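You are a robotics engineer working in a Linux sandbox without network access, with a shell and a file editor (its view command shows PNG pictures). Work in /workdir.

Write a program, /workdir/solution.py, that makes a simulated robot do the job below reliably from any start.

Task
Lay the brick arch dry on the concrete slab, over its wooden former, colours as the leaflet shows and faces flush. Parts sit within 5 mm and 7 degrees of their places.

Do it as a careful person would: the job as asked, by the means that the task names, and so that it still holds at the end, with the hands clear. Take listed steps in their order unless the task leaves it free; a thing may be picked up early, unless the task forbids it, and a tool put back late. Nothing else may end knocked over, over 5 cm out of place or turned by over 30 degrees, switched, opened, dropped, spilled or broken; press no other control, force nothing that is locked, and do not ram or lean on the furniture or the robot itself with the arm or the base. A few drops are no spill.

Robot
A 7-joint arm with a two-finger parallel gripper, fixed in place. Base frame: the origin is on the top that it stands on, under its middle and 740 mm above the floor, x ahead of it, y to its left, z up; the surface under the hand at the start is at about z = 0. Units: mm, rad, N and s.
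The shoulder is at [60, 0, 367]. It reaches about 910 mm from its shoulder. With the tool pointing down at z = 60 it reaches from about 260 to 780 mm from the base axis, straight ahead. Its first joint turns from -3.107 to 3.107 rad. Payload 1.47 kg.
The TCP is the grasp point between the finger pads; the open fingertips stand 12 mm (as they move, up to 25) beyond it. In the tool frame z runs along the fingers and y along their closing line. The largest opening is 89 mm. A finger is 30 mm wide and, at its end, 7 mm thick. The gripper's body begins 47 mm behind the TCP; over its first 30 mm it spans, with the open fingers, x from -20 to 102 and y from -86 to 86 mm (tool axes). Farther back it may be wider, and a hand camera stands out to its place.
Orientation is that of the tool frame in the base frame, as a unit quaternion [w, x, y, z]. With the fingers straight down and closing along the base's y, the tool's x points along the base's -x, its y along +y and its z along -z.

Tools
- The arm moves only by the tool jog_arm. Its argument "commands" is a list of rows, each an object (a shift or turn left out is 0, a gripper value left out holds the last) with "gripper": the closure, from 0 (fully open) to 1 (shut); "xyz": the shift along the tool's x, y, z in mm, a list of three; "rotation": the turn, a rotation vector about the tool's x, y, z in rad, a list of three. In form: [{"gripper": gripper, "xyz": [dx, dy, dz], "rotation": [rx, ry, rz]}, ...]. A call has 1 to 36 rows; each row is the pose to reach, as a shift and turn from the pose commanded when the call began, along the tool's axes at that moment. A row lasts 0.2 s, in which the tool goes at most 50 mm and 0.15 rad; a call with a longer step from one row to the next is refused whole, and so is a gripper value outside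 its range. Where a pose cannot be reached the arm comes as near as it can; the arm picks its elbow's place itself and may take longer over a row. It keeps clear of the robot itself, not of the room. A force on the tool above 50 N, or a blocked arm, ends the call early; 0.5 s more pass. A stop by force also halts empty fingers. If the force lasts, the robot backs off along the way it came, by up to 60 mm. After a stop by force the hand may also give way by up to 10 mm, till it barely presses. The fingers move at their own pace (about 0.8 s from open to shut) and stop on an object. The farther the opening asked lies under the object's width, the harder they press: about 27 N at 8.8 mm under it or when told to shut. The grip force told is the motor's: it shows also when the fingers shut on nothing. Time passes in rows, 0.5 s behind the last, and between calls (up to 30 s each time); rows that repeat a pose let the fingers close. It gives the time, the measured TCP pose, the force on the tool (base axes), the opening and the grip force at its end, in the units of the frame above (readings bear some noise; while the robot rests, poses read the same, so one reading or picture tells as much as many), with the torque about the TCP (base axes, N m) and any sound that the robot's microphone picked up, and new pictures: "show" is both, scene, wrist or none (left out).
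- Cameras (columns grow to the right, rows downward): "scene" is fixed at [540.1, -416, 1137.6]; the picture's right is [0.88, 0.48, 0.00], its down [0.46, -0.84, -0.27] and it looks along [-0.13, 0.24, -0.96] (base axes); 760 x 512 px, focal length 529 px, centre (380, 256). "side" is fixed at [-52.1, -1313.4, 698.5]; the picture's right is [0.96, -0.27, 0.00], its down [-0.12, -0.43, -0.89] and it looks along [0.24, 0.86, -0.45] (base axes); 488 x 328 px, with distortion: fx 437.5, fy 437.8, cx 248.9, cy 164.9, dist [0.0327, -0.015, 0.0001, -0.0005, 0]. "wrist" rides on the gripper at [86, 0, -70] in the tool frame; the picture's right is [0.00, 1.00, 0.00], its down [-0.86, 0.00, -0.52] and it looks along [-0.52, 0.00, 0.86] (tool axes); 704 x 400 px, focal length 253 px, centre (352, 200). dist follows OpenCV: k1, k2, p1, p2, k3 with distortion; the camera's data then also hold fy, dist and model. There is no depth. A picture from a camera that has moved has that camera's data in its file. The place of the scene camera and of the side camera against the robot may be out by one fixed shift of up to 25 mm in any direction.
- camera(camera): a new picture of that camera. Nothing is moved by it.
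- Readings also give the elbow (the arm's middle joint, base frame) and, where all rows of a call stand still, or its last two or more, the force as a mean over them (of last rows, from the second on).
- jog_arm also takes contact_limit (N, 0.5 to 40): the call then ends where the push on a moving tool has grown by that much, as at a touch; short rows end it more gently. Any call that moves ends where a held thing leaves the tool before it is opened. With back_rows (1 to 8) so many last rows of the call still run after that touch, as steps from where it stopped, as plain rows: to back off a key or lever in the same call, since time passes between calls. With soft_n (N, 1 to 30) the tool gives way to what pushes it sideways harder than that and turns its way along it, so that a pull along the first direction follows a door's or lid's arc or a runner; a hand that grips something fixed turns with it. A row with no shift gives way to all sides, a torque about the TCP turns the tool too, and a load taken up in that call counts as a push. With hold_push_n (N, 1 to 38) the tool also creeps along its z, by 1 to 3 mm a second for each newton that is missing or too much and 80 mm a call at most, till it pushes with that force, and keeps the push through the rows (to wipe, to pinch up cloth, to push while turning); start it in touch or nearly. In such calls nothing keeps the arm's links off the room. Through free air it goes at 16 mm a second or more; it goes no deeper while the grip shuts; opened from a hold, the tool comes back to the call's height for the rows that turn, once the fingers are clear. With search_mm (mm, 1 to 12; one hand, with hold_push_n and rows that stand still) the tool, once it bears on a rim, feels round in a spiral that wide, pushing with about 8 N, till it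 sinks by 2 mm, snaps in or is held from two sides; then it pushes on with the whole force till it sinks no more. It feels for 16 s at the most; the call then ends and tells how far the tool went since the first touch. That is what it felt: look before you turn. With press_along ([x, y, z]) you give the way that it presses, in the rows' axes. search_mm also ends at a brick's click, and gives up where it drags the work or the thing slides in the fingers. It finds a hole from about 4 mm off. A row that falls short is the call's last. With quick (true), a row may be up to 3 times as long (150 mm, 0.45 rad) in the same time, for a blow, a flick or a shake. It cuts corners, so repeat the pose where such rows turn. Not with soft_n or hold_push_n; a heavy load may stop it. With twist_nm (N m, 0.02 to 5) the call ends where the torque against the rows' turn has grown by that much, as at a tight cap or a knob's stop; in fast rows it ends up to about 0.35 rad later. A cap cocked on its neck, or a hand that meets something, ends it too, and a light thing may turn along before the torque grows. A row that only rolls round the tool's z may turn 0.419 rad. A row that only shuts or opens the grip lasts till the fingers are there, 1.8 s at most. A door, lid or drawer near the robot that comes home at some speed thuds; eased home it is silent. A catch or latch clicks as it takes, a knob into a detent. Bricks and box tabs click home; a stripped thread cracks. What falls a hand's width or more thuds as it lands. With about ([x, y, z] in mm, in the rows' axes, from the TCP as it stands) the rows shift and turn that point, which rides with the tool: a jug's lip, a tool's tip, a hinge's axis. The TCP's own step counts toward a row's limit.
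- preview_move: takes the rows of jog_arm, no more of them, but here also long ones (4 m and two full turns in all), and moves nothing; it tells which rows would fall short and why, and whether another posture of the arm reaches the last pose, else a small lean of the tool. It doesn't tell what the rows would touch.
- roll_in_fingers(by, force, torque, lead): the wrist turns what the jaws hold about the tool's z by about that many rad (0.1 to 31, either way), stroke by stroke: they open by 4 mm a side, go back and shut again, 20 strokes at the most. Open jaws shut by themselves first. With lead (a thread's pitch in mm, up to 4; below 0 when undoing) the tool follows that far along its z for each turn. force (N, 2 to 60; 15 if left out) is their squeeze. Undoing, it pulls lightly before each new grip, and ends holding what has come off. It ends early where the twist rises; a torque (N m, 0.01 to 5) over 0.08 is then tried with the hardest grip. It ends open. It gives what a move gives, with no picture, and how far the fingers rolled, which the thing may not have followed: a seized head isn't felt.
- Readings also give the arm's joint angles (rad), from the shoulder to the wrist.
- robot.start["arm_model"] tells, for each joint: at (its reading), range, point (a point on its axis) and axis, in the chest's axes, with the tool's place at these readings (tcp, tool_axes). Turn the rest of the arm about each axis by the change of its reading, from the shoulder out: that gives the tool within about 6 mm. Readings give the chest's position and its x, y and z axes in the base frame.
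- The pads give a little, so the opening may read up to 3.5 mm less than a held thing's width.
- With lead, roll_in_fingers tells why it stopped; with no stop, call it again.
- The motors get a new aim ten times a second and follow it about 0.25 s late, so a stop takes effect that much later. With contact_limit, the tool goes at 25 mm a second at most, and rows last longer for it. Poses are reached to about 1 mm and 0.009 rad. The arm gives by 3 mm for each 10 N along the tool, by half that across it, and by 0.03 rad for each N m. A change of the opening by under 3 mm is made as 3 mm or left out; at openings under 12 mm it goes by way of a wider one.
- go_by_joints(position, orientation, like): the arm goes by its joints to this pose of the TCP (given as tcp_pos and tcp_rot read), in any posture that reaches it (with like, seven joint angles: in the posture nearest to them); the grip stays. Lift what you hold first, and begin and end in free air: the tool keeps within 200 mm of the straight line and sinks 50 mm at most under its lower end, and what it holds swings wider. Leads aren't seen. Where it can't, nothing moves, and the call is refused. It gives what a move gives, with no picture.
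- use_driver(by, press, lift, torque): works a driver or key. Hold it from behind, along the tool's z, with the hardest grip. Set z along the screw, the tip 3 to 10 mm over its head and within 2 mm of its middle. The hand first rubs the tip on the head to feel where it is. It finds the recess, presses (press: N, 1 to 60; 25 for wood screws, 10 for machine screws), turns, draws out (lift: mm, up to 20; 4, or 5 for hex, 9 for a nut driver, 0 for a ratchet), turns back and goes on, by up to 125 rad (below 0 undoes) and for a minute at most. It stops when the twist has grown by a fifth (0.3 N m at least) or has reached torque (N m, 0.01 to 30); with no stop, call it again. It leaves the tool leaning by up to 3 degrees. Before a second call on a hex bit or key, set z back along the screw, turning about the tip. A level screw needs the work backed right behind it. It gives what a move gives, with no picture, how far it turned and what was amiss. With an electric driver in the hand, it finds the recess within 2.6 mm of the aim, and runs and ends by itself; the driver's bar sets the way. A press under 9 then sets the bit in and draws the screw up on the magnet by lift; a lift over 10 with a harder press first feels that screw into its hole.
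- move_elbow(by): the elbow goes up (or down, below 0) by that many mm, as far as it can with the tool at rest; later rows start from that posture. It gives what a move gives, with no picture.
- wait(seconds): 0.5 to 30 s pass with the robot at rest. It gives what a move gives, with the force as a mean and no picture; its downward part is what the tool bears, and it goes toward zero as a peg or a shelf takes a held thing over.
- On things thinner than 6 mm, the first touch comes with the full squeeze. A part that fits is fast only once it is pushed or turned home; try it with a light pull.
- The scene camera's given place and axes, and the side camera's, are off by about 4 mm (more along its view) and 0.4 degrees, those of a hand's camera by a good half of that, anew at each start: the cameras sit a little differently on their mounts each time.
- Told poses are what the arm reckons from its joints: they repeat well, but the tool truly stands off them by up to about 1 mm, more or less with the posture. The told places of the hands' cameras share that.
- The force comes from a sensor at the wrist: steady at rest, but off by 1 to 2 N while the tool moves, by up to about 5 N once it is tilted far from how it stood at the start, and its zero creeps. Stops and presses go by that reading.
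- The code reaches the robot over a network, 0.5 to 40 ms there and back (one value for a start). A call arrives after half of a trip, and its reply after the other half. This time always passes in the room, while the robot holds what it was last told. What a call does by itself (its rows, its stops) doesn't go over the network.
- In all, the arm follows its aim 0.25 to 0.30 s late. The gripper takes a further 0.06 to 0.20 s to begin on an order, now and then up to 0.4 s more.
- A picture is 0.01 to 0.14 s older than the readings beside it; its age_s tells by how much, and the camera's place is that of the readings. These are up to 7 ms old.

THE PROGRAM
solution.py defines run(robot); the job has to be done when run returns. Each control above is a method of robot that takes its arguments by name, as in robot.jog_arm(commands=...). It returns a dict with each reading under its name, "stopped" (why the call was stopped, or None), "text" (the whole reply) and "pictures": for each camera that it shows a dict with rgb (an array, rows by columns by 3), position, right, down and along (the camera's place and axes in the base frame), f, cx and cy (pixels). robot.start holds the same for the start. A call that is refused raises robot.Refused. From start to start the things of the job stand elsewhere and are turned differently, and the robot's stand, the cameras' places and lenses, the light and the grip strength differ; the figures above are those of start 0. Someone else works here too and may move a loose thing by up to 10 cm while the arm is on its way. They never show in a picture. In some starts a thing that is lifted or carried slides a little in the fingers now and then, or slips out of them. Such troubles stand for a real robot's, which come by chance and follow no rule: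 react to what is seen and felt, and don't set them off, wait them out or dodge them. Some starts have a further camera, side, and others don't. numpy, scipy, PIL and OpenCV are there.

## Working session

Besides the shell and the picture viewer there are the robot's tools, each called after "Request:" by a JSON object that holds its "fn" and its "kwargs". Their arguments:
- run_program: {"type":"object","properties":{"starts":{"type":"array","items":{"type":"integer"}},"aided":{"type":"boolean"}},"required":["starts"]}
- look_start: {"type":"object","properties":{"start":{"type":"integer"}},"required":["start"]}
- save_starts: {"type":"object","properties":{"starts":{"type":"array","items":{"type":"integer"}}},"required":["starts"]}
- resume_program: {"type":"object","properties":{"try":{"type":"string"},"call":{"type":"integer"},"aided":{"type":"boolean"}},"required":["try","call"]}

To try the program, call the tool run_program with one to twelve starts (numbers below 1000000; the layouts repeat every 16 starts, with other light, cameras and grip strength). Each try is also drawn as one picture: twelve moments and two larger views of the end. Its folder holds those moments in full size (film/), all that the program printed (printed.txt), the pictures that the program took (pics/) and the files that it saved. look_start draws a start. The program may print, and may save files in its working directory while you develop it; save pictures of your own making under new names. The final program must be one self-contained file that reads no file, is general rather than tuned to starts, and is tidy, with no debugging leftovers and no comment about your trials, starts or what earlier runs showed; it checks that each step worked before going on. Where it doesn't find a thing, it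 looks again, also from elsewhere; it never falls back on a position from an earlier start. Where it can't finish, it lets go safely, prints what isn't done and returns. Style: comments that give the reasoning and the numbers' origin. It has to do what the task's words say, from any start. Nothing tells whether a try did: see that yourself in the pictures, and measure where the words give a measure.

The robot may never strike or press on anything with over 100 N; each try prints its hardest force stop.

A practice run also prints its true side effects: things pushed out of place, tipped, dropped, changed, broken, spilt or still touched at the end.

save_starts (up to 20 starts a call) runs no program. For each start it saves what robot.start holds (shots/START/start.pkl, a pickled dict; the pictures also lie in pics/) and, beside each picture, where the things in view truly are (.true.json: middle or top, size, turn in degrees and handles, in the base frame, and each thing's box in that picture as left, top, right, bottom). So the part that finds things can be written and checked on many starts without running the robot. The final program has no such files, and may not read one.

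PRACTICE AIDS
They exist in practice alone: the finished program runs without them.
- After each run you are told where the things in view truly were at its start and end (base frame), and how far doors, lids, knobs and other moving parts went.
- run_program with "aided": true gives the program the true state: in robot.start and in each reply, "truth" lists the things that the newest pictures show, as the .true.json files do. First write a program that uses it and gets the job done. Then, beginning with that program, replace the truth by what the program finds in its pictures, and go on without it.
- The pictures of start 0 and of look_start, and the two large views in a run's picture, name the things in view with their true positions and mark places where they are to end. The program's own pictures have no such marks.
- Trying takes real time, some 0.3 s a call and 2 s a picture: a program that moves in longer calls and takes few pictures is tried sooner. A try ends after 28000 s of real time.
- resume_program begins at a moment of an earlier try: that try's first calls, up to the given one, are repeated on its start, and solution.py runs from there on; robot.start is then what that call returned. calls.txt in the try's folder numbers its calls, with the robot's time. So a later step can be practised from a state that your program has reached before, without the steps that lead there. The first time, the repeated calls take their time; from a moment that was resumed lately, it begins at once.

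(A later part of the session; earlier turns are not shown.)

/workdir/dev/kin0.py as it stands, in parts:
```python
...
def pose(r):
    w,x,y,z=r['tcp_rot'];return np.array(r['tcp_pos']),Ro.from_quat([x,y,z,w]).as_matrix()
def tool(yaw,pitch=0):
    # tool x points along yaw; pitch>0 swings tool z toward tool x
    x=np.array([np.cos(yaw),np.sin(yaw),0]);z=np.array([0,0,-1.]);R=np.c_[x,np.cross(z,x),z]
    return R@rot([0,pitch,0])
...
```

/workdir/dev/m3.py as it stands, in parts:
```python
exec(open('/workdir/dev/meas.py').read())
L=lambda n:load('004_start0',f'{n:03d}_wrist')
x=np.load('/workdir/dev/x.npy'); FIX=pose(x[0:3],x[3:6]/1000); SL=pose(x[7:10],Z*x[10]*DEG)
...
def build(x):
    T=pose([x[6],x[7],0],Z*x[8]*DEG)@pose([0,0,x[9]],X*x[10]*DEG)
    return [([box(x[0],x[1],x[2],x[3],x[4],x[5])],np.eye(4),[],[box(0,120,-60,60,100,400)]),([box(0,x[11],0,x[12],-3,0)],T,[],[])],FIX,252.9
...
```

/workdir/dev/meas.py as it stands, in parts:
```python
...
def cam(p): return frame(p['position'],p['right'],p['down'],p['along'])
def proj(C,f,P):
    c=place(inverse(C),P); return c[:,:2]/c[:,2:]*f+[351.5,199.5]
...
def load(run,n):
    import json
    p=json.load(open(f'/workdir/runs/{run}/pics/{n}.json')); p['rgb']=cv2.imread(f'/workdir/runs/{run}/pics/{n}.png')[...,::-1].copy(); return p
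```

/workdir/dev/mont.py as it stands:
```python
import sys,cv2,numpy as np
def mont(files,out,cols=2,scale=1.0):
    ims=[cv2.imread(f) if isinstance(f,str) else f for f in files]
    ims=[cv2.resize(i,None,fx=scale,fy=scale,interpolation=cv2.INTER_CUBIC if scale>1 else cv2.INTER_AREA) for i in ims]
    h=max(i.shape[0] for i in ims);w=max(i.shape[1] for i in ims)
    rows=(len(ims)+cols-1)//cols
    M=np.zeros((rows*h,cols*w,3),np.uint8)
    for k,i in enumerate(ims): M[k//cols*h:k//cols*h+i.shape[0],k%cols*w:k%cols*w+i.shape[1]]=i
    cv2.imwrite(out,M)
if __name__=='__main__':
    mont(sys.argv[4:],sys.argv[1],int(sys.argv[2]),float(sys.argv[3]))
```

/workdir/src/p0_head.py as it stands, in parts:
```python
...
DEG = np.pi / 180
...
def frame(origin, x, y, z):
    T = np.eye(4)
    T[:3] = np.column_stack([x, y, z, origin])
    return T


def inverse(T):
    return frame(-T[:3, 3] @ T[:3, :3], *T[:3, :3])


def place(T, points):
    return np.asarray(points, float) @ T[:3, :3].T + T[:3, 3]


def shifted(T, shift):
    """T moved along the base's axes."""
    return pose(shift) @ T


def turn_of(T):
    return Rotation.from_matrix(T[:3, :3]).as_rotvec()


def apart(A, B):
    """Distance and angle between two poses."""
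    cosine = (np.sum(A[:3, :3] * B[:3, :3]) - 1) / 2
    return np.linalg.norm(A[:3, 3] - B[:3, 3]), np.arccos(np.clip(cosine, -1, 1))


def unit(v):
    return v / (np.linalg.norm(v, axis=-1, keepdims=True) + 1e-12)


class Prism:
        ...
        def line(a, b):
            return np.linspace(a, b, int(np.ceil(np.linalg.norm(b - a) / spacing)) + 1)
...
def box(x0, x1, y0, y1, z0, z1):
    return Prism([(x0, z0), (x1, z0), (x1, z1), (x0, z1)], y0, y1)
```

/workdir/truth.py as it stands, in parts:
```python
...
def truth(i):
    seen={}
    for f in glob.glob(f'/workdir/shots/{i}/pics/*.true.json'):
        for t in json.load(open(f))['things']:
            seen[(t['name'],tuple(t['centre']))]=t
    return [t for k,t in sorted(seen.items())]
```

View /workdir/v/a.png

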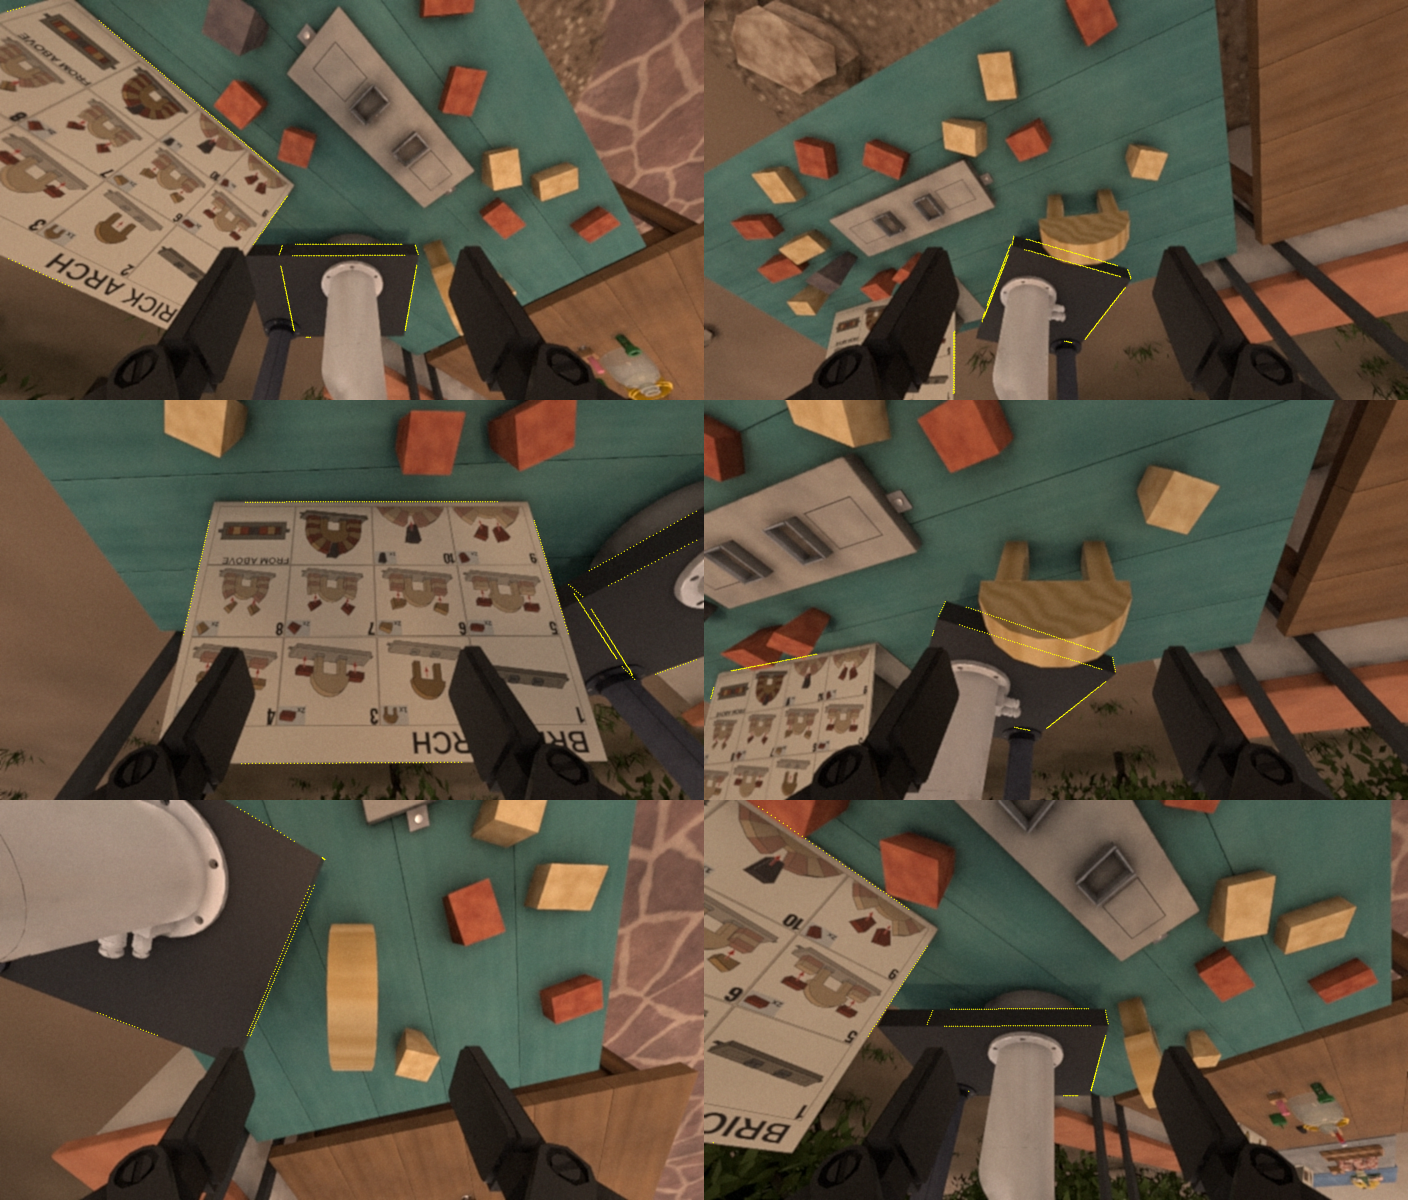

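```bash
cd /workdir
cat > dev/col.py <<'E'
exec(open('/workdir/dev/meas.py').read())
sys.path.insert(0,'/workdir'); from truth import truth
import os
out={}
S=sorted(int(i) for i in os.listdir('/workdir/shots'))
canvas=np.full((900,1300,3),255,np.uint8)
col={'red':(0,0,255),'beige':(0,200,255),'grey':(0,0,0),'wooden':(0,110,160),'table':(120,160,0)}
for i in S:
    d=pickle.load(open(f'/workdir/shots/{i}/start.pkl','rb')); p=d['pictures']['wrist']; C=cam(p)
    im=cv2.GaussianBlur(p['rgb'].astype(np.float32),(0,0),.8); l=np.log(im+6)
    a=l[...,0]-l[...,1]; b=l[...,1]-l[...,2]
    tb=(a<-.1)&(b<.35)&(im[...,1]>30); a0,b0=np.median(a[tb]),np.median(b[tb])
    print(i,round(a0,2),round(b0,2),round(np.median(im[...,1][tb])),end=' | ')
    def plot(m,c):
        idx=np.flatnonzero(m); idx=np.random.choice(idx,min(len(idx),120))
        for aa,bb in zip(a.flat[idx]-a0,b.flat[idx]-b0): cv2.circle(canvas,(int(300+aa*600),int(600-bb*700)),1,col[c],-1)
    plot(tb,'table')
    fm=np.zeros(a.shape,np.uint8); cv2.fillPoly(fm,[np.array([(220,240),(265,240),(265,400),(60,400)]),np.array([(440,240),(490,240),(650,400),(440,400)])],1)
    ms=[]
    for t in truth(i):
        c=t['name'].split()[0]
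        T=pose(t['centre'],Z*t['yaw']*DEG)
        if c=='wooden': P=place(T,box(-50,50,-20,20,10,60).corners)
        else: P=place(T,box(-15,15,-22,22,-t['centre'][2]+3,t['centre'][2]-5).corners)
        if t['tilt']==70 or (place(inverse(C),P)[:,2]<50).any(): continue
        m=np.zeros(a.shape,np.uint8); cv2.fillConvexPoly(m,cv2.convexHull(proj(C,p['f'],P).round().astype(np.int32)),1)
        ms.append((np.linalg.norm(T[:3,3]-C[:3,3]),c,m))
    for _,c,m in sorted(ms,key=lambda v:v[0]):
        k=(cv2.erode(m,np.ones((3,3)))>0)&(fm==0); fm|=cv2.dilate(m,np.ones((21,21)))
        if k.sum()>30: plot(k,c)
for v in np.arange(-.4,1.6,.2): cv2.line(canvas,(int(300+v*600),0),(int(300+v*600),900),(200,200,200)); cv2.putText(canvas,f'{v:.1f}',(int(300+v*600),890),0,.5,0)
for v in np.arange(-.4,.9,.2): cv2.line(canvas,(0,int(600-v*700)),(1300,int(600-v*700)),(200,200,200)); cv2.putText(canvas,f'{v:.1f}',(0,int(600-v*700)),0,.5,0)
cv2.imwrite('/workdir/v/a.png',cv2.resize(canvas,None,fx=.8,fy=.8,interpolation=cv2.INTER_AREA))
p=load('004_start0','034_wrist'); im=cv2.GaussianBlur(p['rgb'].astype(np.float32),(0,0),1.5); l=np.log(im+6)
a=l[...,0]-l[...,1]; b=l[...,1]-l[...,2]; tb=(a<-.1)&(b<.35)&(im[...,1]>30); a0,b0=np.median(a[tb]),np.median(b[tb]);print()
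for n,(u,v) in dict(slab=(140,80),slabside=(205,130),former=(350,205),formertop=(350,255),leg=(310,160),leaf=(150,270),plate=(370,280),robot=(265,320),beige=(480,100),beigeside=(448,85),finger=(220,320),wood=(660,100),table=(400,100)).items(): print(n,(a[v,u]-a0).round(2),(b[v,u]-b0).round(2),im[v,u,1].round())
E
python3 dev/col.py
```

```text
0 -0.25 0.14 89 | 1 -0.34 0.03 90 | 2 -0.33 0.12 106 | 3 -0.31 0.14 97 | 4 -0.36 0.1 94 | 5 -0.34 0.14 89 | 6 -0.34 0.09 95 | 7 -0.34 0.06 122 | 8 -0.29 0.08 122 | 9 -0.29 0.15 113 | 10 -0.33 0.15 110 | 11 -0.42 0.1 103 | 12 -0.36 0.06 104 | 13 -0.34 0.1 82 | 14 -0.35 0.12 94 | 15 -0.38 0.05 108 | 16 -0.36 0.08 89 | 17 -0.32 0.15 95 | 20 -0.35 0.13 105 | 24 -0.22 0.16 99 | 29 -0.42 0.03 79 | 36 -0.34 0.12 83 | 52 -0.36 0.1 104 | 1003 -0.3 0.11 114 | 5005 -0.33 0.15 112 | 77777 -0.44 0.0 72 | 123456 -0.38 0.07 127 | 999999 -0.38 0.05 94 | 
slab 0.44 0.03 125.0
slabside 0.37 0.05 45.0
former 0.53 0.3 93.0
formertop 0.56 0.34 139.0
leg 0.56 0.37 79.0
leaf 0.69 0.13 58.0
plate 0.38 -0.06 42.0
robot 0.4 -0.02 129.0
beige 0.5 0.23 142.0
beigeside 0.56 0.32 83.0
finger 0.46 0.05 20.0
wood 0.64 0.27 78.0
table 0.02 0.02 90.0
```

View /workdir/v/a.png

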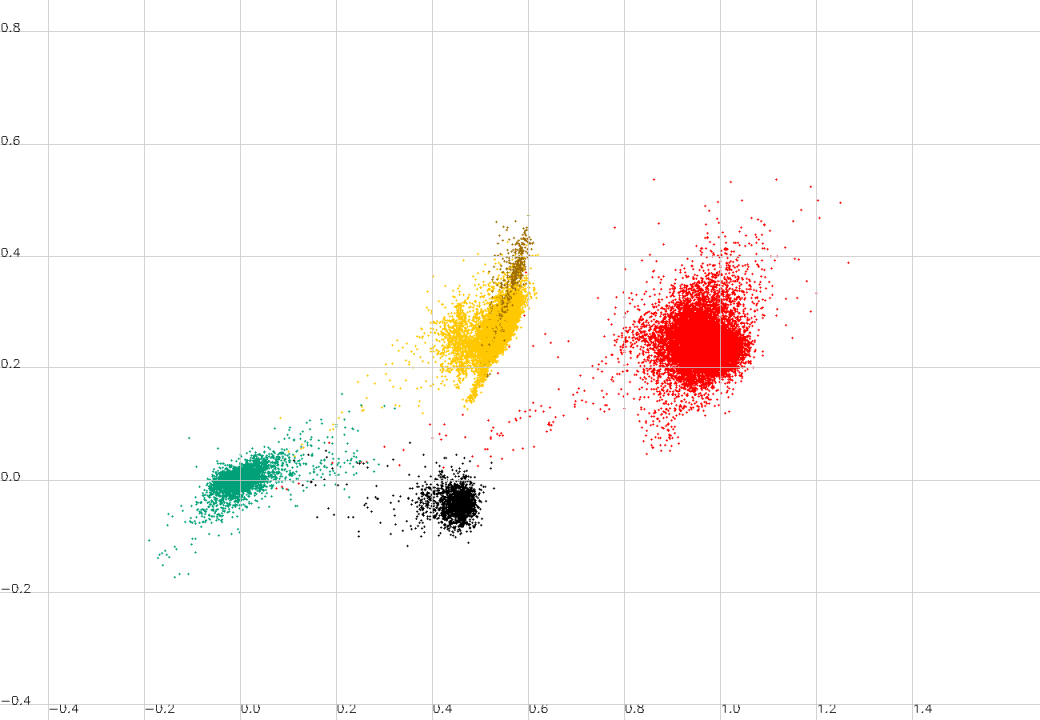

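```bash
cd /workdir
python3 - <<'E'
exec(open('/workdir/dev/meas.py').read())
import os
M=[]
for i in os.listdir('/workdir/shots'):
    d=pickle.load(open(f'/workdir/shots/{i}/start.pkl','rb')); w,x,y,z=d['tcp_rot']
    T=pose(d['tcp_pos'],Rotation.from_quat([x,y,z,w]).as_rotvec()); m=inverse(T)@cam(d['pictures']['wrist']); M.append(np.r_[m[:3,3],m[:3,2],m[:3,0]])
np.set_printoptions(precision=4);print(np.mean(M,0),np.std(M,0))
E
cat > src/p1_arm.py <<'E'


# ---------------------------------------------------------------------------------------------
# The arm and the hand
# ---------------------------------------------------------------------------------------------

# The links follow from robot.start["arm_model"] with all joints turned back to zero.
SHOULDER = np.array([60.0, 0.0, 367.0])
UPPER_ARM = np.array([52.5, 0.0, 293.0])
FOREARM = np.array([-77.5, 0.0, 342.5])
WRIST_OFFSET, WRIST_TO_TCP = 76.0, 246.8
# The told ranges, less 0.1 rad. Joint 6 stays off 0, where the wrist would flip.
JOINT_LOW = np.array([-2.95, -1.9, -2.95, 0.5, -2.6, 0.2, -2.95])
JOINT_HIGH = np.array([2.95, 1.95, 2.95, 3.08, 2.6, 3.0, 2.95])
# The wrist camera's told place and axes in the tool frame.
MOUNT = frame([86.0, 0.0, -70.4], Y, [-0.8553, 0, -0.5182], [-0.5182, 0, 0.8553])
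FULL_OPENING = 88.9


def links(q):
    """The tool's pose, and the places of the elbow and the wrist, at these joint angles."""
    T = pose(SHOULDER, Z * q[0]) @ pose(turn=Y * q[1]) @ pose(turn=Z * q[2])
    elbow = T @ pose(UPPER_ARM, Y * q[3])
    wrist = elbow @ pose(FOREARM, Z * q[4]) @ pose(turn=Y * q[5])
    tool = wrist @ pose([-WRIST_OFFSET, 0, WRIST_TO_TCP], Z * (q[6] + np.pi))
    return tool, elbow[:3, 3], wrist[:3, 3]


def joints_for(tool):
    """Joint angles for a tool pose, with the elbow straight up; None if there are none.

    The wrist lies on a circle round the tool's axis. Its place is the one at which joint 6
    stands square to the forearm, and is found by trying all the way round.
    """
    x, y, z = tool[:3, :3].T
    upper, fore = np.linalg.norm(UPPER_ARM), np.linalg.norm(FOREARM)
    upper_lean, fore_lean = (np.arctan2(v[0], v[2]) for v in (UPPER_ARM, FOREARM))

    def posture(q7):
        c, s = np.cos(q7)[:, None], np.sin(q7)[:, None]
        back, axis6 = s * y - c * x, -s * x - c * y
        w = tool[:3, 3] - WRIST_TO_TCP * z + WRIST_OFFSET * back - SHOULDER
        q1, span = np.arctan2(w[:, 1], w[:, 0]), np.linalg.norm(w, axis=1)
        bend = np.arccos(np.clip((span ** 2 - upper ** 2 - fore ** 2) / (2 * upper * fore), -1, 1))
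        q2 = (np.arctan2(np.hypot(w[:, 0], w[:, 1]), w[:, 2]) - upper_lean
              - np.arctan2(fore * np.sin(bend), upper + fore * np.cos(bend)))
        q4 = bend + upper_lean - fore_lean
        axis4 = np.c_[-np.sin(q1), np.cos(q1), 0 * q1]
        axis5 = np.c_[np.sin(q2 + q4) * np.cos(q1), np.sin(q2 + q4) * np.sin(q1), np.cos(q2 + q4)]
        q5 = np.arctan2((np.cross(axis4, axis6) * axis5).sum(1), (axis4 * axis6).sum(1))
        q6 = np.arctan2(-(axis5 * back).sum(1), axis5 @ z)
        return np.c_[q1, q2, 0 * q1, q4, q5, q6, q7], (axis5 * axis6).sum(1)

    q7 = np.linspace(JOINT_LOW[6], JOINT_HIGH[6], 90)
    miss = posture(q7)[1]
    i = np.flatnonzero(miss[:-1] * miss[1:] <= 0)
    found = posture(q7[i] + (q7[1] - q7[0]) * miss[i] / (miss[i] - miss[i + 1] + 1e-12))[0]
    found = found[((found >= JOINT_LOW) & (found <= JOINT_HIGH)).all(1)]
    return found[found[:, 5].argmax()] if len(found) else None


def hand_down(position, heading, lean=0.0):
    """Fingers down, the camera's side toward heading, the tips swung that way by lean."""
    return pose(position, Z * heading) @ pose(turn=X * np.pi) @ pose(turn=Y * lean)


def aimed_at(point, distance, heading, lean):
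    """The tool pose from which the wrist camera looks at the point."""
    tool = hand_down([0, 0, 0], heading, lean)
    return shifted(tool, point - place(tool @ MOUNT, Z * distance))
E
cat src/p0_head.py src/p1_arm.py > dev/t.py; cat >> dev/t.py <<'E'
import time
np.set_printoptions(precision=2,suppress=True,linewidth=150)
print(links([1.23883, -0.54035, -0.75381, 2.28621, -0.37559, 1.28753, -2.47016]))
t=time.time();e=[]
for k in range(500):
    T=hand_down(np.random.uniform([200,-400,0],[700,400,400]),np.random.uniform(-3,3),np.random.uniform(-.7,.7))
    q=joints_for(T)
    if q is not None: e.append(apart(links(q)[0],T))
print(len(e),np.max(e,0),time.time()-t)
for r in (220,240,260,300,400,600,740,760,780,800): print(r,joints_for(hand_down([r,0,60],0)))
for r,l in [(520,.45),(480,.45),(400,.3),(560,.55)]:
    T=aimed_at(np.array([60+r,0,0]),480,0,l);print(T[:3,3],(T@MOUNT)[:3,3],joints_for(T))
E
python3 dev/t.py
```

```text
[ 85.723    0.0784 -70.4083  -0.5172  -0.0004   0.8558  -0.0001   1.       0.0005] [0.2833 0.2574 0.1469 0.001  0.001  0.0006 0.0011 0.     0.001 ]
(array([[ -1.  ,   0.  ,   0.  , 406.19],
       [  0.  ,   1.  ,  -0.  , 118.72],
       [ -0.  ,  -0.  ,  -1.  , 364.7 ],
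       [  0.  ,   0.  ,   0.  ,   1.  ]]), array([  55.54, -123.18,  637.95]), array([346.61,  71.48, 611.49]))
397 [0.06 0.  ] 0.17794108390808105
220 None
240 None
260 None
300 None
400 None
600 [ 0.    0.67  0.    1.94  0.    0.53 -0.  ]
740 [ 0.    1.1   0.    1.12  0.    0.92 -0.  ]
760 [ 0.    1.21  0.    0.92  0.    1.01 -0.  ]
780 [ 0.    1.4   0.    0.56  0.    1.18 -0.  ]
800 None
[578.58   0.   377.07] [625.4    0.   477.86] [ 0.   -0.16  0.    2.24  0.    0.61 -0.  ]
[538.58   0.   377.07] [585.4    0.   477.86] [ 0.   -0.29  0.    2.37  0.    0.62 -0.  ]
[514.95   0.   373.04] [576.3    0.   465.71] [ 0.   -0.29  0.    2.3   0.    0.83 -0.  ]
[580.95   0.   375.04] [617.47   0.   480.01] [ 0.   -0.19  0.    2.33  0.    0.45 -0.  ]
```

```bash
cd /workdir; python3 - <<'E'
s=open('src/p1_arm.py').read()
a=s.index('def joints_for'); b=s.index('def hand_down')
new='''def joints_for(tool):
    """The most natural joint angles for a tool pose; None if there are none.

    Each angle of joint 7 fixes the wrist's place and joint 6's axis. The forearm stands square
    to that axis and at a known angle to the line from the shoulder, which leaves two postures.
    Of all these, the one with the elbow most upright and the forearm least twisted is taken.
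    """
    x, y, z = tool[:3, :3].T
    upper, fore = np.linalg.norm(UPPER_ARM), np.linalg.norm(FOREARM)
    upper_lean, fore_lean = (np.arctan2(v[0], v[2]) for v in (UPPER_ARM, FOREARM))
    q7 = np.tile(np.linspace(JOINT_LOW[6], JOINT_HIGH[6], 240), 2)
    c, s = np.cos(q7)[:, None], np.sin(q7)[:, None]
    back, axis6 = s * y - c * x, -s * x - c * y
    wrist = tool[:3, 3] - WRIST_TO_TCP * z + WRIST_OFFSET * back - SHOULDER
    span, line = np.linalg.norm(wrist, axis=1), unit(wrist)
    with np.errstate(invalid="ignore"):
        bend = np.arccos((span ** 2 - upper ** 2 - fore ** 2) / (2 * upper * fore))
        off_line = np.arctan2(upper * np.sin(bend), fore + upper * np.cos(bend)) - fore_lean
        a, b = line @ z, -(line * back).sum(1)
        q6 = (np.arctan2(b, a)
              + np.repeat([1, -1], len(q7) // 2) * np.arccos(np.cos(off_line) / np.hypot(a, b)))
    q6 = (q6 + np.pi) % (2 * np.pi) - np.pi
    q4 = bend + upper_lean - fore_lean
    axis5 = np.cos(q6)[:, None] * z - np.sin(q6)[:, None] * back
    axis4 = unit(np.cross(line, axis5))
    axis3 = np.cos(q4)[:, None] * axis5 - np.sin(q4)[:, None] * np.cross(axis4, axis5)

    def angle(start, end, about):
        return np.arctan2((np.cross(start, end) * about).sum(1), (start * end).sum(1))

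    axis2 = unit(np.cross(Z, axis3))
    axis2 *= np.sign((axis2 * axis4).sum(1))[:, None]
    q = np.c_[angle(Y, axis2, Z), angle(Z, axis3, axis2), angle(axis2, axis4, axis3), q4,
              angle(axis4, axis6, axis5), q6, q7]
    swivel = angle(unit(np.cross(Z, line)), axis4, line)
    fits = ((q >= JOINT_LOW) & (q <= JOINT_HIGH)).all(1) & (abs(swivel) < 0.7)
    if not fits.any():
        return None
    return q[fits][(swivel ** 2 + 0.2 * q[:, 4] ** 2)[fits].argmin()]


'''
s=s[:a]+new+s[b:]
s=s.replace('''# The told ranges, less 0.1 rad. Joint 6 stays off 0, where the wrist would flip.
JOINT_LOW = np.array([-2.95, -1.9, -2.95, 0.5, -2.6, 0.2, -2.95])
JOINT_HIGH = np.array([2.95, 1.95, 2.95, 3.08, 2.6, 3.0, 2.95])''','''# Well inside the told ranges; joint 4 also keeps the arm from being quite stretched.
JOINT_LOW = np.array([-2.9, -1.9, -2.9, 0.7, -1.7, -1.5, -2.85])
JOINT_HIGH = np.array([2.9, 1.9, 2.9, 3.08, 1.7, 2.9, 2.85])''')
s=s.replace("MOUNT = frame([86.0, 0.0, -70.4], Y, [-0.8553, 0, -0.5182], [-0.5182, 0, 0.8553])","MOUNT = frame([85.7, 0.0, -70.4], Y, [-0.8558, 0, -0.5173], [-0.5173, 0, 0.8558])")
open('src/p1_arm.py','w').write(s)
E
cat src/p0_head.py src/p1_arm.py > dev/t.py; cat >> dev/t.py <<'E'
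import time
np.set_printoptions(precision=2,suppress=True,linewidth=150)
t=time.time();e=[]
for k in range(500):
    T=hand_down(np.random.uniform([200,-400,0],[700,400,400]),np.random.uniform(-3,3),np.random.uniform(-.7,.7))
    q=joints_for(T)
    if q is not None: e.append(apart(links(q)[0],T))
print(len(e),np.max(e,0),time.time()-t)
for r in (200,220,240,260,300,400,600,740,760,780,800): print(r,joints_for(hand_down([r,0,60],0)),joints_for(hand_down([r,0,30],0,-.5)))
for l in (0,.2,.4,.7,-.7): print(l,joints_for(hand_down([360,100,200],np.pi/2,l)),joints_for(hand_down([360,100,50],np.pi/2,l)))
E
python3 dev/t.py
```

```text
469 [0. 0.] 0.35452747344970703
200 None [-0.02  0.31  0.01  2.91 -0.02  0.43  0.01]
220 None [-0.02  0.33  0.02  2.84 -0.02  0.47  0.01]
240 [ 0.59  0.2  -0.96  3.08 -1.28 -0.17  0.92] [-0.02  0.35  0.02  2.78 -0.02  0.51  0.01]
260 [ 0.22  0.13 -0.51  3.08 -0.92 -0.08  0.63] [-0.02  0.37  0.02  2.71 -0.02  0.55  0.01]
300 [-0.    0.13 -0.    3.02 -0.02 -0.01  0.01] [-0.02  0.43  0.02  2.58 -0.02  0.63  0.01]
400 [-0.01  0.29  0.01  2.7  -0.02  0.16  0.01] [-0.02  0.59  0.02  2.22 -0.02  0.83  0.01]
600 [-0.01  0.67  0.01  1.94 -0.02  0.53  0.01] [-0.02  1.1   0.03  1.2  -0.02  1.34  0.01]
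740 [-0.01  1.1   0.02  1.12 -0.03  0.92  0.01] None
760 [-0.01  1.21  0.03  0.92 -0.03  1.01  0.01] None
780 None None
800 None None
0 [ 0.31 -0.3   0.01  2.76  0.    0.69 -1.25] [ 0.32  0.3  -0.    2.77  0.    0.08 -1.25]
0.2 [ 0.43 -0.33 -0.21  2.8   0.21  0.64 -1.51] [-0.42  0.37  0.57  2.8   0.02  0.   -1.47]
0.4 [ 0.47 -0.34 -0.36  2.81  0.47  0.65 -1.82] [-0.87  0.55  0.84  2.8   0.01  0.   -1.68]
0.7 [ 0.59 -0.27 -0.66  2.77  0.79  0.8  -2.25] [-0.64  0.48  0.6   2.63  1.22  0.46 -2.85]
-0.7 [ 1.68  0.08 -1.02  2.45 -0.51  1.16 -0.58] [ 0.95  0.52 -0.3   2.41 -0.57  0.77 -0.39]
```

```bash
cd /workdir; cat > src/p4_motion.py <<'E'


# ---------------------------------------------------------------------------------------------
# Moving
# ---------------------------------------------------------------------------------------------

def wrap(angle):
    return (angle + np.pi) % (2 * np.pi) - np.pi


def to_polar(tool):
    """Bearing, radius and height about the shoulder, and the hand's lean and roll against them."""
    x, y, height = tool[:3, 3] - SHOULDER * [1, 1, 0]
    bearing = np.arctan2(y, x)
    local = pose(turn=-Z * bearing) @ tool
    axis = np.cross(-Z, local[:3, 2])
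    lean = unit(axis) * np.arctan2(np.linalg.norm(axis), -local[2, 2])
    side = (pose(turn=-lean) @ local)[:3, 0]
    return np.array([bearing, np.hypot(x, y), height, *lean[:2], np.arctan2(side[1], side[0])])


def from_polar(values):
    bearing, radius, height, lean_x, lean_y, roll = values
    return (pose(SHOULDER * [1, 1, 0], Z * bearing) @ pose([radius, 0, height], [lean_x, lean_y, 0])
            @ hand_down([0, 0, 0], roll))


def eased(distance, angle, step):
    """Shares of a move for each row, starting and ending slowly.

    A cosine's fastest part is pi / 2 times its mean. It stays below step mm and 0.14 rad a row,
    inside the 50 mm and 0.15 rad that jog_arm allows.
    """
    rows = int(np.ceil(np.pi / 2 * max(distance / step, angle / 0.135, 0.5)))
    return (1 - np.cos(np.pi * np.arange(1, rows + 1) / rows)) / 2


def straight(A, B, step=30.0):
    """Rows from A to B along a straight line."""
    turn, shift = turn_of(inverse(A) @ B), B[:3, 3] - A[:3, 3]
    return [shifted(A @ pose(turn=turn * s), shift * s) for s in eased(*apart(A, B), step)]


def swing(a, b, step=44.0):
    """Rows round the shoulder between two polar poses; the roll never crosses joint 7's gap."""
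    rough = [from_polar(v) for v in np.linspace(a, b, 9)]
    fastest = 8 * np.max([apart(A, B) for A, B in zip(rough, rough[1:])], 0)
    return [from_polar(a + (b - a) * s) for s in eased(*fastest, step)]


class Arm:
    """The robot's controls, in poses of the base frame."""

    def __init__(self, robot):
        self.robot = robot
        self.closure = 0.0
        self.read(robot.start)

    def read(self, reply):
        w, x, y, z = reply["tcp_rot"]
        self.tool = pose(reply["tcp_pos"], Rotation.from_quat([x, y, z, w]).as_rotvec())
        self.force = np.array(reply["force"], float)
        self.opening = reply["grip_width"]
        self.joints = np.array(reply["joint angles"], float)
        self.reply = reply
        return not reply["stopped"]

    def polar(self):
        """The tool's polar pose, its roll on the side of the gap that the joints are on."""
        values = to_polar(self.tool)
        by_joints = -self.joints[6] - self.joints[4] * np.cos(self.joints[5])
        values[5] = by_joints + wrap(values[5] - by_joints)
        return values

    def rows(self, poses, start):
        steps = [inverse(start) @ T for T in poses]
        return [{"gripper": self.closure, "xyz": T[:3, 3].tolist(), "rotation": turn_of(T).tolist()}
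                for T in steps]

    def follow(self, poses, **options):
        """Run through the poses; False if a call was stopped."""
        for first in range(0, len(poses), 36):
            commands = self.rows(poses[first:first + 36], self.tool)
            if not self.read(self.robot.jog_arm(commands=commands, **options)):
                return False
        return True

    def by_joints(self, tool):
        x, y, z, w = Rotation.from_matrix(tool[:3, :3]).as_quat().tolist()
        return self.read(self.robot.go_by_joints(
            position=tool[:3, 3].tolist(), orientation=[w, x, y, z], like=joints_for(tool).tolist()))
E
cat src/p0_head.py src/p1_arm.py src/p4_motion.py > solution.py; cat >> solution.py <<'E'
def run(robot):
    np.set_printoptions(precision=2,suppress=True,linewidth=150)
    arm=Arm(robot)
    def show(T):
        e=inverse(T)@arm.tool
        print(arm.reply['t'],arm.reply['stopped'],e[:3,3],turn_of(e)*1000,arm.joints,joints_for(T),arm.force)
    T=shifted(arm.tool,Z*(400-arm.tool[2,3])); arm.follow(straight(arm.tool,T)); show(T)
    bs=np.radians([85,55,25,-5,-35,-65,-95])
    for i,b in enumerate(bs):
        T=aimed_at(np.array([60+500*np.cos(b),500*np.sin(b),0]),480,b,.48)
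        arm.follow(swing(arm.polar(),to_polar(T))); show(T)
        robot.camera(camera='wrist')
    robot.camera(camera='scene')
E
```

```text
(no output)
```

Request:
{"fn": "run_program", "kwargs": {"starts": [0,2,4,8]}}

```text
start 0: the program ran to its end; ended at 22 s after 16 calls; force stops 0; side effects: none; picture: runs/005_start0/film.png
truly, at the start (base frame, mm): wooden former middle [22.0, -223.0, 87.0], turned 28.0 degrees; red straight brick middle [421.0, -181.0, 15.0], turned 173.0 degrees; red straight brick middle [549.0, -134.0, 15.0], turned -86.0 degrees; beige straight brick middle [252.0, -405.0, 15.0], turned -64.0 degrees; beige straight brick middle [625.0, -41.0, 15.0], turned 117.0 degrees; red straight brick middle [145.0, -539.0, 15.0], turned 143.0 degrees; red straight brick middle [689.0, 100.0, 15.0], turned 25.0 degrees; beige wedge brick middle [286.0, -284.0, 20.0], turned 14.0 degrees; beige wedge brick middle [585.0, 115.0, 20.0], turned 42.0 degrees; red wedge brick middle [171.0, -319.0, 20.0], turned 50.0 degrees; red wedge brick middle [644.0, 210.0, 20.0], turned 34.0 degrees; beige wedge brick middle [-45.0, -370.0, 33.0], turned -78.0 degrees; beige wedge brick middle [586.0, 306.0, 33.0], turned 108.0 degrees; red wedge brick middle [339.0, 93.0, 33.0], turned 160.0 degrees; red wedge brick middle [408.0, 173.0, 33.0], turned -48.0 degrees; grey keystone middle [512.0, 153.0, 42.0], turned 148.0 degrees
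truly, at the end (base frame, mm): wooden former middle [22.0, -223.0, 87.0], turned 28.0 degrees; red straight brick middle [421.0, -181.0, 15.0], turned 173.0 degrees; red straight brick middle [549.0, -134.0, 15.0], turned -86.0 degrees; beige straight brick middle [252.0, -405.0, 15.0], turned -64.0 degrees; beige straight brick middle [625.0, -41.0, 15.0], turned 117.0 degrees; red straight brick middle [145.0, -539.0, 15.0], turned 143.0 degrees; red straight brick middle [689.0, 100.0, 15.0], turned 25.0 degrees; beige wedge brick middle [286.0, -284.0, 20.0], turned 14.0 degrees; beige wedge brick middle [585.0, 115.0, 20.0], turned 42.0 degrees; red wedge brick middle [171.0, -319.0, 20.0], turned 50.0 degrees; red wedge brick middle [644.0, 210.0, 20.0], turned 34.0 degrees; beige wedge brick middle [-45.0, -370.0, 33.0], turned -78.0 degrees; beige wedge brick middle [586.0, 306.0, 33.0], turned 108.0 degrees; red wedge brick middle [339.0, 93.0, 33.0], turned 160.0 degrees; red wedge brick middle [408.0, 173.0, 33.0], turned -48.0 degrees; grey keystone middle [512.0, 153.0, 42.0], turned 148.0 degrees
1.0 None [ 0.4 -0.5  0.4] [0. 0. 0.] [ 1.24 -0.55 -0.72  2.2  -0.35  1.39 -2.48] [ 0.36 -0.38 -0.02  2.21 -0.01  1.32 -2.8 ] [ 0.2 -0.3 -0.2]
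6.2 None [0.11 0.33 0.29] [ 0.48 -1.3  -4.17] [ 1.31 -0.28  0.17  2.37  0.09  0.58 -0.07] [ 1.52 -0.28 -0.03  2.37 -0.02  0.57  0.01] [ 0.1 -1.2 -0.8]
8.7 None [-0.14  0.69 -0.97] [2.57 2.66 5.62] [ 1.03 -0.28 -0.07  2.37 -0.03  0.57  0.02] [ 0.99 -0.28 -0.03  2.37 -0.02  0.57  0.01] [ 0.1 -0.5  0.3]
11.4 None [-0.54  0.63 -0.84] [-2.33 -0.67 -2.25] [ 0.74 -0.29 -0.29  2.37 -0.16  0.58  0.12] [ 0.47 -0.28 -0.03  2.37 -0.02  0.57  0.01] [-0.5  0.1  0.5]
14.0 None [-0.48 -0.68 -0.92] [2.48 3.02 1.94] [ 0.45 -0.33 -0.51  2.37 -0.28  0.59  0.21] [-0.05 -0.28 -0.03  2.37 -0.02  0.57  0.01] [-0.7  0.4  1. ]
16.6 None [ 0.06  0.19 -0.53] [-1.39 -0.81 -0.28] [ 0.12 -0.36 -0.69  2.35 -0.41  0.63  0.3 ] [-0.58 -0.28 -0.03  2.37 -0.02  0.57  0.01] [-0.8  0.9  1.1]
19.2 None [ 0.3   0.12 -0.74] [-0.86  4.3   1.31] [-0.22 -0.43 -0.85  2.34 -0.56  0.66  0.41] [-1.1  -0.28 -0.03  2.37 -0.02  0.57  0.01] [-0.6  0.9  0.1]
21.8 None [-0.09  0.47 -0.38] [-1.08 -5.36 -4.55] [-0.58 -0.51 -0.98  2.32 -0.7   0.73  0.5 ] [-1.63 -0.28 -0.03  2.37 -0.02  0.57  0.01] [-0.8  0.4 -0.1]

start 2: the program ran to its end; ended at 22 s after 16 calls; force stops 0; side effects: none; picture: runs/005_start2/film.png
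truly, at the start (base frame, mm): wooden former middle [75.0, -212.0, 87.0], turned -24.0 degrees; red straight brick middle [490.0, 121.0, 15.0], turned -125.0 degrees; red straight brick middle [487.0, 217.0, 15.0], turned -83.0 degrees; beige straight brick middle [491.0, 18.0, 15.0], turned 9.0 degrees; beige straight brick middle [449.0, 325.0, 15.0], turned 105.0 degrees; red straight brick middle [410.0, -100.0, 15.0], turned 153.0 degrees; red straight brick middle [423.0, 420.0, 15.0], turned 108.0 degrees; beige wedge brick middle [220.0, -115.0, 20.0], turned 79.0 degrees; beige wedge brick middle [272.0, 406.0, 20.0], turned 110.0 degrees; red wedge brick middle [320.0, -173.0, 20.0], turned 76.0 degrees; red wedge brick middle [269.0, 534.0, 20.0], turned 58.0 degrees; beige wedge brick middle [402.0, -215.0, 33.0], turned 90.0 degrees; beige wedge brick middle [392.0, 228.0, 33.0], turned -23.0 degrees; red wedge brick middle [177.0, 350.0, 33.0], turned -165.0 degrees; red wedge brick middle [268.0, 714.0, 33.0], turned -152.0 degrees; grey keystone middle [440.0, 601.0, 42.0], turned 54.0 degrees
truly, at the end (base frame, mm): wooden former middle [75.0, -212.0, 87.0], turned -24.0 degrees; red straight brick middle [490.0, 121.0, 15.0], turned -125.0 degrees; red straight brick middle [487.0, 217.0, 15.0], turned -83.0 degrees; beige straight brick middle [491.0, 18.0, 15.0], turned 9.0 degrees; beige straight brick middle [449.0, 325.0, 15.0], turned 105.0 degrees; red straight brick middle [410.0, -100.0, 15.0], turned 153.0 degrees; red straight brick middle [423.0, 420.0, 15.0], turned 108.0 degrees; beige wedge brick middle [220.0, -115.0, 20.0], turned 79.0 degrees; beige wedge brick middle [272.0, 406.0, 20.0], turned 110.0 degrees; red wedge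 brick middle [320.0, -173.0, 20.0], turned 76.0 degrees; red wedge brick middle [269.0, 534.0, 20.0], turned 58.0 degrees; beige wedge brick middle [402.0, -215.0, 33.0], turned 90.0 degrees; beige wedge brick middle [392.0, 228.0, 33.0], turned -23.0 degrees; red wedge brick middle [177.0, 350.0, 33.0], turned -165.0 degrees; red wedge brick middle [268.0, 714.0, 33.0], turned -152.0 degrees; grey keystone middle [440.0, 601.0, 42.0], turned 54.0 degrees
1.8 None [ 0.4 -0.  -0.3] [0. 0. 0.] [ 0.58 -0.16  0.11  2.01  0.02  1.3  -2.46] [ 0.7  -0.16 -0.01  2.01 -0.    1.3  -2.44] [-0.1  0.   0. ]
6.7 None [-0.51  0.3  -0.26] [ 1.12 -2.77 -1.1 ] [ 0.72 -0.37  0.71  2.35  0.43  0.63 -0.32] [ 1.52 -0.28 -0.03  2.37 -0.02  0.57  0.01] [-0.1  0.   0.2]
9.3 None [0.26 0.12 0.03] [ 8.15  4.42 -2.23] [ 0.42 -0.32  0.51  2.36  0.3   0.59 -0.23] [ 0.99 -0.28 -0.03  2.37 -0.02  0.57  0.01] [-0.2  0.   0.3]
12.0 None [-1.49  0.67 -1.9 ] [-8.09 -1.57  4.83] [ 0.11 -0.3   0.31  2.37  0.15  0.59 -0.1 ] [ 0.47 -0.28 -0.03  2.37 -0.02  0.57  0.01] [-0.1  0.4  0.1]
14.5 None [ 0.57 -0.11  0.42] [ 2.87  1.1  -0.02] [-0.17 -0.28  0.08  2.37  0.04  0.57 -0.04] [-0.05 -0.28 -0.03  2.37 -0.02  0.57  0.01] [0.1 0.1 0.2]
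17.1 None [-0.35 -0.39 -0.62] [ 1.64  0.15 -2.11] [-0.46 -0.28 -0.14  2.37 -0.08  0.58  0.06] [-0.58 -0.28 -0.03  2.37 -0.02  0.57  0.01] [0.2 0.3 0.2]
19.7 None [-0.1   0.53 -0.61] [2.67 1.81 1.07] [-0.79 -0.3  -0.33  2.37 -0.17  0.58  0.13] [-1.1  -0.28 -0.03  2.37 -0.02  0.57  0.01] [0.3 0.1 0.1]
22.2 None [-0.18  0.31 -1.1 ] [-8.02  0.63  1.09] [-1.1  -0.33 -0.53  2.36 -0.32  0.6   0.24] [-1.63 -0.28 -0.03  2.37 -0.02  0.57  0.01] [ 0.1 -0.1 -0.3]

start 4: the program ran to its end; ended at 22 s after 16 calls; force stops 0; side effects: none; picture: runs/005_start4/film.png
truly, at the start (base frame, mm): wooden former middle [211.0, -198.0, 50.0], turned 43.0 degrees; red straight brick middle [575.0, -74.0, 15.0], turned 51.0 degrees; red straight brick middle [430.0, -204.0, 15.0], turned 103.0 degrees; beige straight brick middle [312.0, 64.0, 15.0], turned 45.0 degrees; beige straight brick middle [697.0, -11.0, 15.0], turned 131.0 degrees; red straight brick middle [196.0, -366.0, 15.0], turned -148.0 degrees; red straight brick middle [758.0, 70.0, 15.0], turned -2.0 degrees; beige wedge brick middle [304.0, -231.0, 20.0], turned 57.0 degrees; beige wedge brick middle [587.0, 222.0, 20.0], turned 50.0 degrees; red wedge brick middle [143.0, -305.0, 20.0], turned 48.0 degrees; red wedge brick middle [688.0, 334.0, 20.0], turned 60.0 degrees; beige wedge brick middle [260.0, -446.0, 33.0], turned 172.0 degrees; beige wedge brick middle [695.0, 150.0, 33.0], turned 12.0 degrees; red wedge brick middle [529.0, 306.0, 33.0], turned -148.0 degrees; red wedge brick middle [318.0, 177.0, 33.0], turned 176.0 degrees; grey keystone middle [696.0, 468.0, 42.0], turned -47.0 degrees
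truly, at the end (base frame, mm): wooden former middle [211.0, -198.0, 50.0], turned 43.0 degrees; red straight brick middle [575.0, -74.0, 15.0], turned 51.0 degrees; red straight brick middle [430.0, -204.0, 15.0], turned 103.0 degrees; beige straight brick middle [312.0, 64.0, 15.0], turned 45.0 degrees; beige straight brick middle [697.0, -11.0, 15.0], turned 131.0 degrees; red straight brick middle [196.0, -366.0, 15.0], turned -148.0 degrees; red straight brick middle [758.0, 70.0, 15.0], turned -2.0 degrees; beige wedge brick middle [304.0, -231.0, 20.0], turned 57.0 degrees; beige wedge brick middle [587.0, 222.0, 20.0], turned 50.0 degrees; red wedge brick middle [143.0, -305.0, 20.0], turned 48.0 degrees; red wedge brick middle [688.0, 334.0, 20.0], turned 60.0 degrees; beige wedge brick middle [260.0, -446.0, 33.0], turned 172.0 degrees; beige wedge brick middle [695.0, 150.0, 33.0], turned 12.0 degrees; red wedge brick middle [529.0, 306.0, 33.0], turned -148.0 degrees; red wedge brick middle [318.0, 177.0, 33.0], turned 176.0 degrees; grey keystone middle [696.0, 468.0, 42.0], turned -47.0 degrees
1.4 None [0.  0.2 0.2] [-2. -0.  0.] [ 0.5   0.02  0.13  1.81 -0.    1.31 -2.51] [ 0.75  0.02 -0.13  1.81  0.    1.31 -2.52] [-0.1  0.  -0.2]
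6.4 None [-0.25  0.17  0.1 ] [-0.96 -2.62 -4.52] [ 0.77 -0.35  0.67  2.35  0.39  0.62 -0.29] [ 1.52 -0.28 -0.03  2.37 -0.02  0.57  0.01] [-0.5 -0.3  0. ]
8.9 None [-1.03  1.12 -0.19] [ 3.32 -3.83  6.75] [ 0.47 -0.31  0.47  2.36  0.27  0.59 -0.19] [ 0.99 -0.28 -0.03  2.37 -0.02  0.57  0.01] [-0.5 -0.1 -0.4]
11.5 None [-0.19 -0.42 -0.2 ] [-1.78  1.85  1.91] [ 0.17 -0.29  0.26  2.37  0.13  0.57 -0.1 ] [ 0.47 -0.28 -0.03  2.37 -0.02  0.57  0.01] [-0.4  0.1 -0.2]
14.1 None [ 0.64 -0.4   0.  ] [ 2.29 -1.16 -6.42] [-0.12 -0.28  0.03  2.36  0.02  0.58 -0.02] [-0.05 -0.28 -0.03  2.37 -0.02  0.57  0.01] [-0.2  0.1 -0.2]
16.7 None [-1.45  0.56  0.83] [-0.69  4.92  4.44] [-0.42 -0.29 -0.19  2.38 -0.1   0.56  0.08] [-0.58 -0.28 -0.03  2.37 -0.02  0.57  0.01] [-0.1  0.3  0. ]
19.2 None [ 0.17 -0.2   0.09] [ 7.85 -3.25 -3.35] [-0.71 -0.3  -0.41  2.36 -0.2   0.59  0.14] [-1.1  -0.28 -0.03  2.37 -0.02  0.57  0.01] [0.1 0.2 0. ]
21.8 None [-1.14  1.02 -1.94] [-3.2   0.36  5.18] [-1.03 -0.35 -0.6   2.36 -0.36  0.61  0.26] [-1.63 -0.28 -0.03  2.37 -0.02  0.57  0.01] [0.2 0.3 0.3]

start 8: the program ran to its end; ended at 22 s after 16 calls; force stops 0; side effects: none; picture: runs/005_start8/film.png
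truly, at the start (base frame, mm): wooden former middle [216.0, -206.0, 87.0], turned -92.0 degrees; red straight brick middle [471.0, 183.0, 15.0], turned 99.0 degrees; red straight brick middle [453.0, 332.0, 15.0], turned 78.0 degrees; beige straight brick middle [420.0, 34.0, 15.0], turned 173.0 degrees; beige straight brick middle [506.0, 685.0, 15.0], turned 96.0 degrees; red straight brick middle [452.0, -105.0, 15.0], turned 129.0 degrees; red straight brick middle [210.0, 472.0, 15.0], turned 21.0 degrees; beige wedge brick middle [206.0, 33.0, 20.0], turned 84.0 degrees; beige wedge brick middle [349.0, 489.0, 20.0], turned 54.0 degrees; red wedge brick middle [322.0, -122.0, 20.0], turned 102.0 degrees; red wedge brick middle [373.0, 608.0, 20.0], turned 92.0 degrees; beige wedge brick middle [392.0, 114.0, 33.0], turned 21.0 degrees; beige wedge brick middle [454.0, 502.0, 33.0], turned -123.0 degrees; red wedge brick middle [154.0, 265.0, 33.0], turned 78.0 degrees; red wedge brick middle [412.0, 726.0, 33.0], turned -172.0 degrees; grey keystone middle [213.0, 615.0, 42.0], turned 98.0 degrees
truly, at the end (base frame, mm): wooden former middle [216.0, -206.0, 87.0], turned -92.0 degrees; red straight brick middle [471.0, 183.0, 15.0], turned 99.0 degrees; red straight brick middle [453.0, 332.0, 15.0], turned 78.0 degrees; beige straight brick middle [420.0, 34.0, 15.0], turned 173.0 degrees; beige straight brick middle [506.0, 685.0, 15.0], turned 96.0 degrees; red straight brick middle [452.0, -105.0, 15.0], turned 129.0 degrees; red straight brick middle [210.0, 472.0, 15.0], turned 21.0 degrees; beige wedge brick middle [206.0, 33.0, 20.0], turned 84.0 degrees; beige wedge brick middle [349.0, 489.0, 20.0], turned 54.0 degrees; red wedge brick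 middle [322.0, -122.0, 20.0], turned 102.0 degrees; red wedge brick middle [373.0, 608.0, 20.0], turned 92.0 degrees; beige wedge brick middle [392.0, 114.0, 33.0], turned 21.0 degrees; beige wedge brick middle [454.0, 502.0, 33.0], turned -123.0 degrees; red wedge brick middle [154.0, 265.0, 33.0], turned 78.0 degrees; red wedge brick middle [412.0, 726.0, 33.0], turned -172.0 degrees; grey keystone middle [213.0, 615.0, 42.0], turned 98.0 degrees
1.4 None [ 0.2 -0.1 -0.1] [ 0. -2.  0.] [ 0.68  0.03  0.1   1.8  -0.    1.32 -2.36] [ 0.35  0.03  0.44  1.8  -0.01  1.32 -2.35] [-0.2  0.2 -0.3]
6.3 None [ 0.61  0.31 -0.01] [-0.75  1.38  1.35] [ 0.88 -0.33  0.57  2.36  0.33  0.6  -0.24] [ 1.52 -0.28 -0.03  2.37 -0.02  0.57  0.01] [ 0.3  0.5 -0.3]
8.9 None [0.51 0.17 0.16] [ 2.59 -0.4   1.96] [ 0.57 -0.3   0.37  2.36  0.2   0.58 -0.15] [ 0.99 -0.28 -0.03  2.37 -0.02  0.57  0.01] [0.  0.6 0.1]
11.6 None [ 0.52  0.42 -0.74] [ 1.88 -1.73 -1.22] [ 0.27 -0.28  0.15  2.37  0.09  0.58 -0.07] [ 0.47 -0.28 -0.03  2.37 -0.02  0.57  0.01] [ 0.1 -0.1  0.1]
14.1 None [-0.3  -0.09 -0.94] [-2.09 -0.54 -5.35] [-0.03 -0.28 -0.06  2.37 -0.03  0.57  0.02] [-0.05 -0.28 -0.03  2.37 -0.02  0.57  0.01] [0.  0.1 0.3]
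16.7 None [-1.56  0.99  0.1 ] [0.71 4.19 6.75] [-0.33 -0.29 -0.27  2.38 -0.15  0.57  0.11] [-0.58 -0.28 -0.03  2.37 -0.02  0.57  0.01] [0.2 0.  0. ]
19.2 None [ 0.38 -0.52 -0.25] [ 3.27 -0.87  1.22] [-0.63 -0.31 -0.48  2.36 -0.26  0.59  0.19] [-1.1  -0.28 -0.03  2.37 -0.02  0.57  0.01] [0.2 0.1 0. ]
21.8 None [ 0.5   0.37 -1.31] [-0.84  0.13 -4.49] [-0.95 -0.36 -0.67  2.35 -0.4   0.62  0.28] [-1.63 -0.28 -0.03  2.37 -0.02  0.57  0.01] [ 0.2 -0.2  0.3]
```

```bash
cd /workdir; ls runs/005_start4/pics/*wrist.png; python3 dev/mont.py v/a.png 2 1 $(ls runs/005_start4/pics/*wrist.png | tail -7) $(ls runs/005_start2/pics/*wrist.png | tail -5 | head -1)
```

```text
runs/005_start4/pics/000_wrist.png
runs/005_start4/pics/004_wrist.png
runs/005_start4/pics/006_wrist.png
runs/005_start4/pics/009_wrist.png
runs/005_start4/pics/011_wrist.png
runs/005_start4/pics/014_wrist.png
runs/005_start4/pics/016_wrist.png
runs/005_start4/pics/019_wrist.png
```

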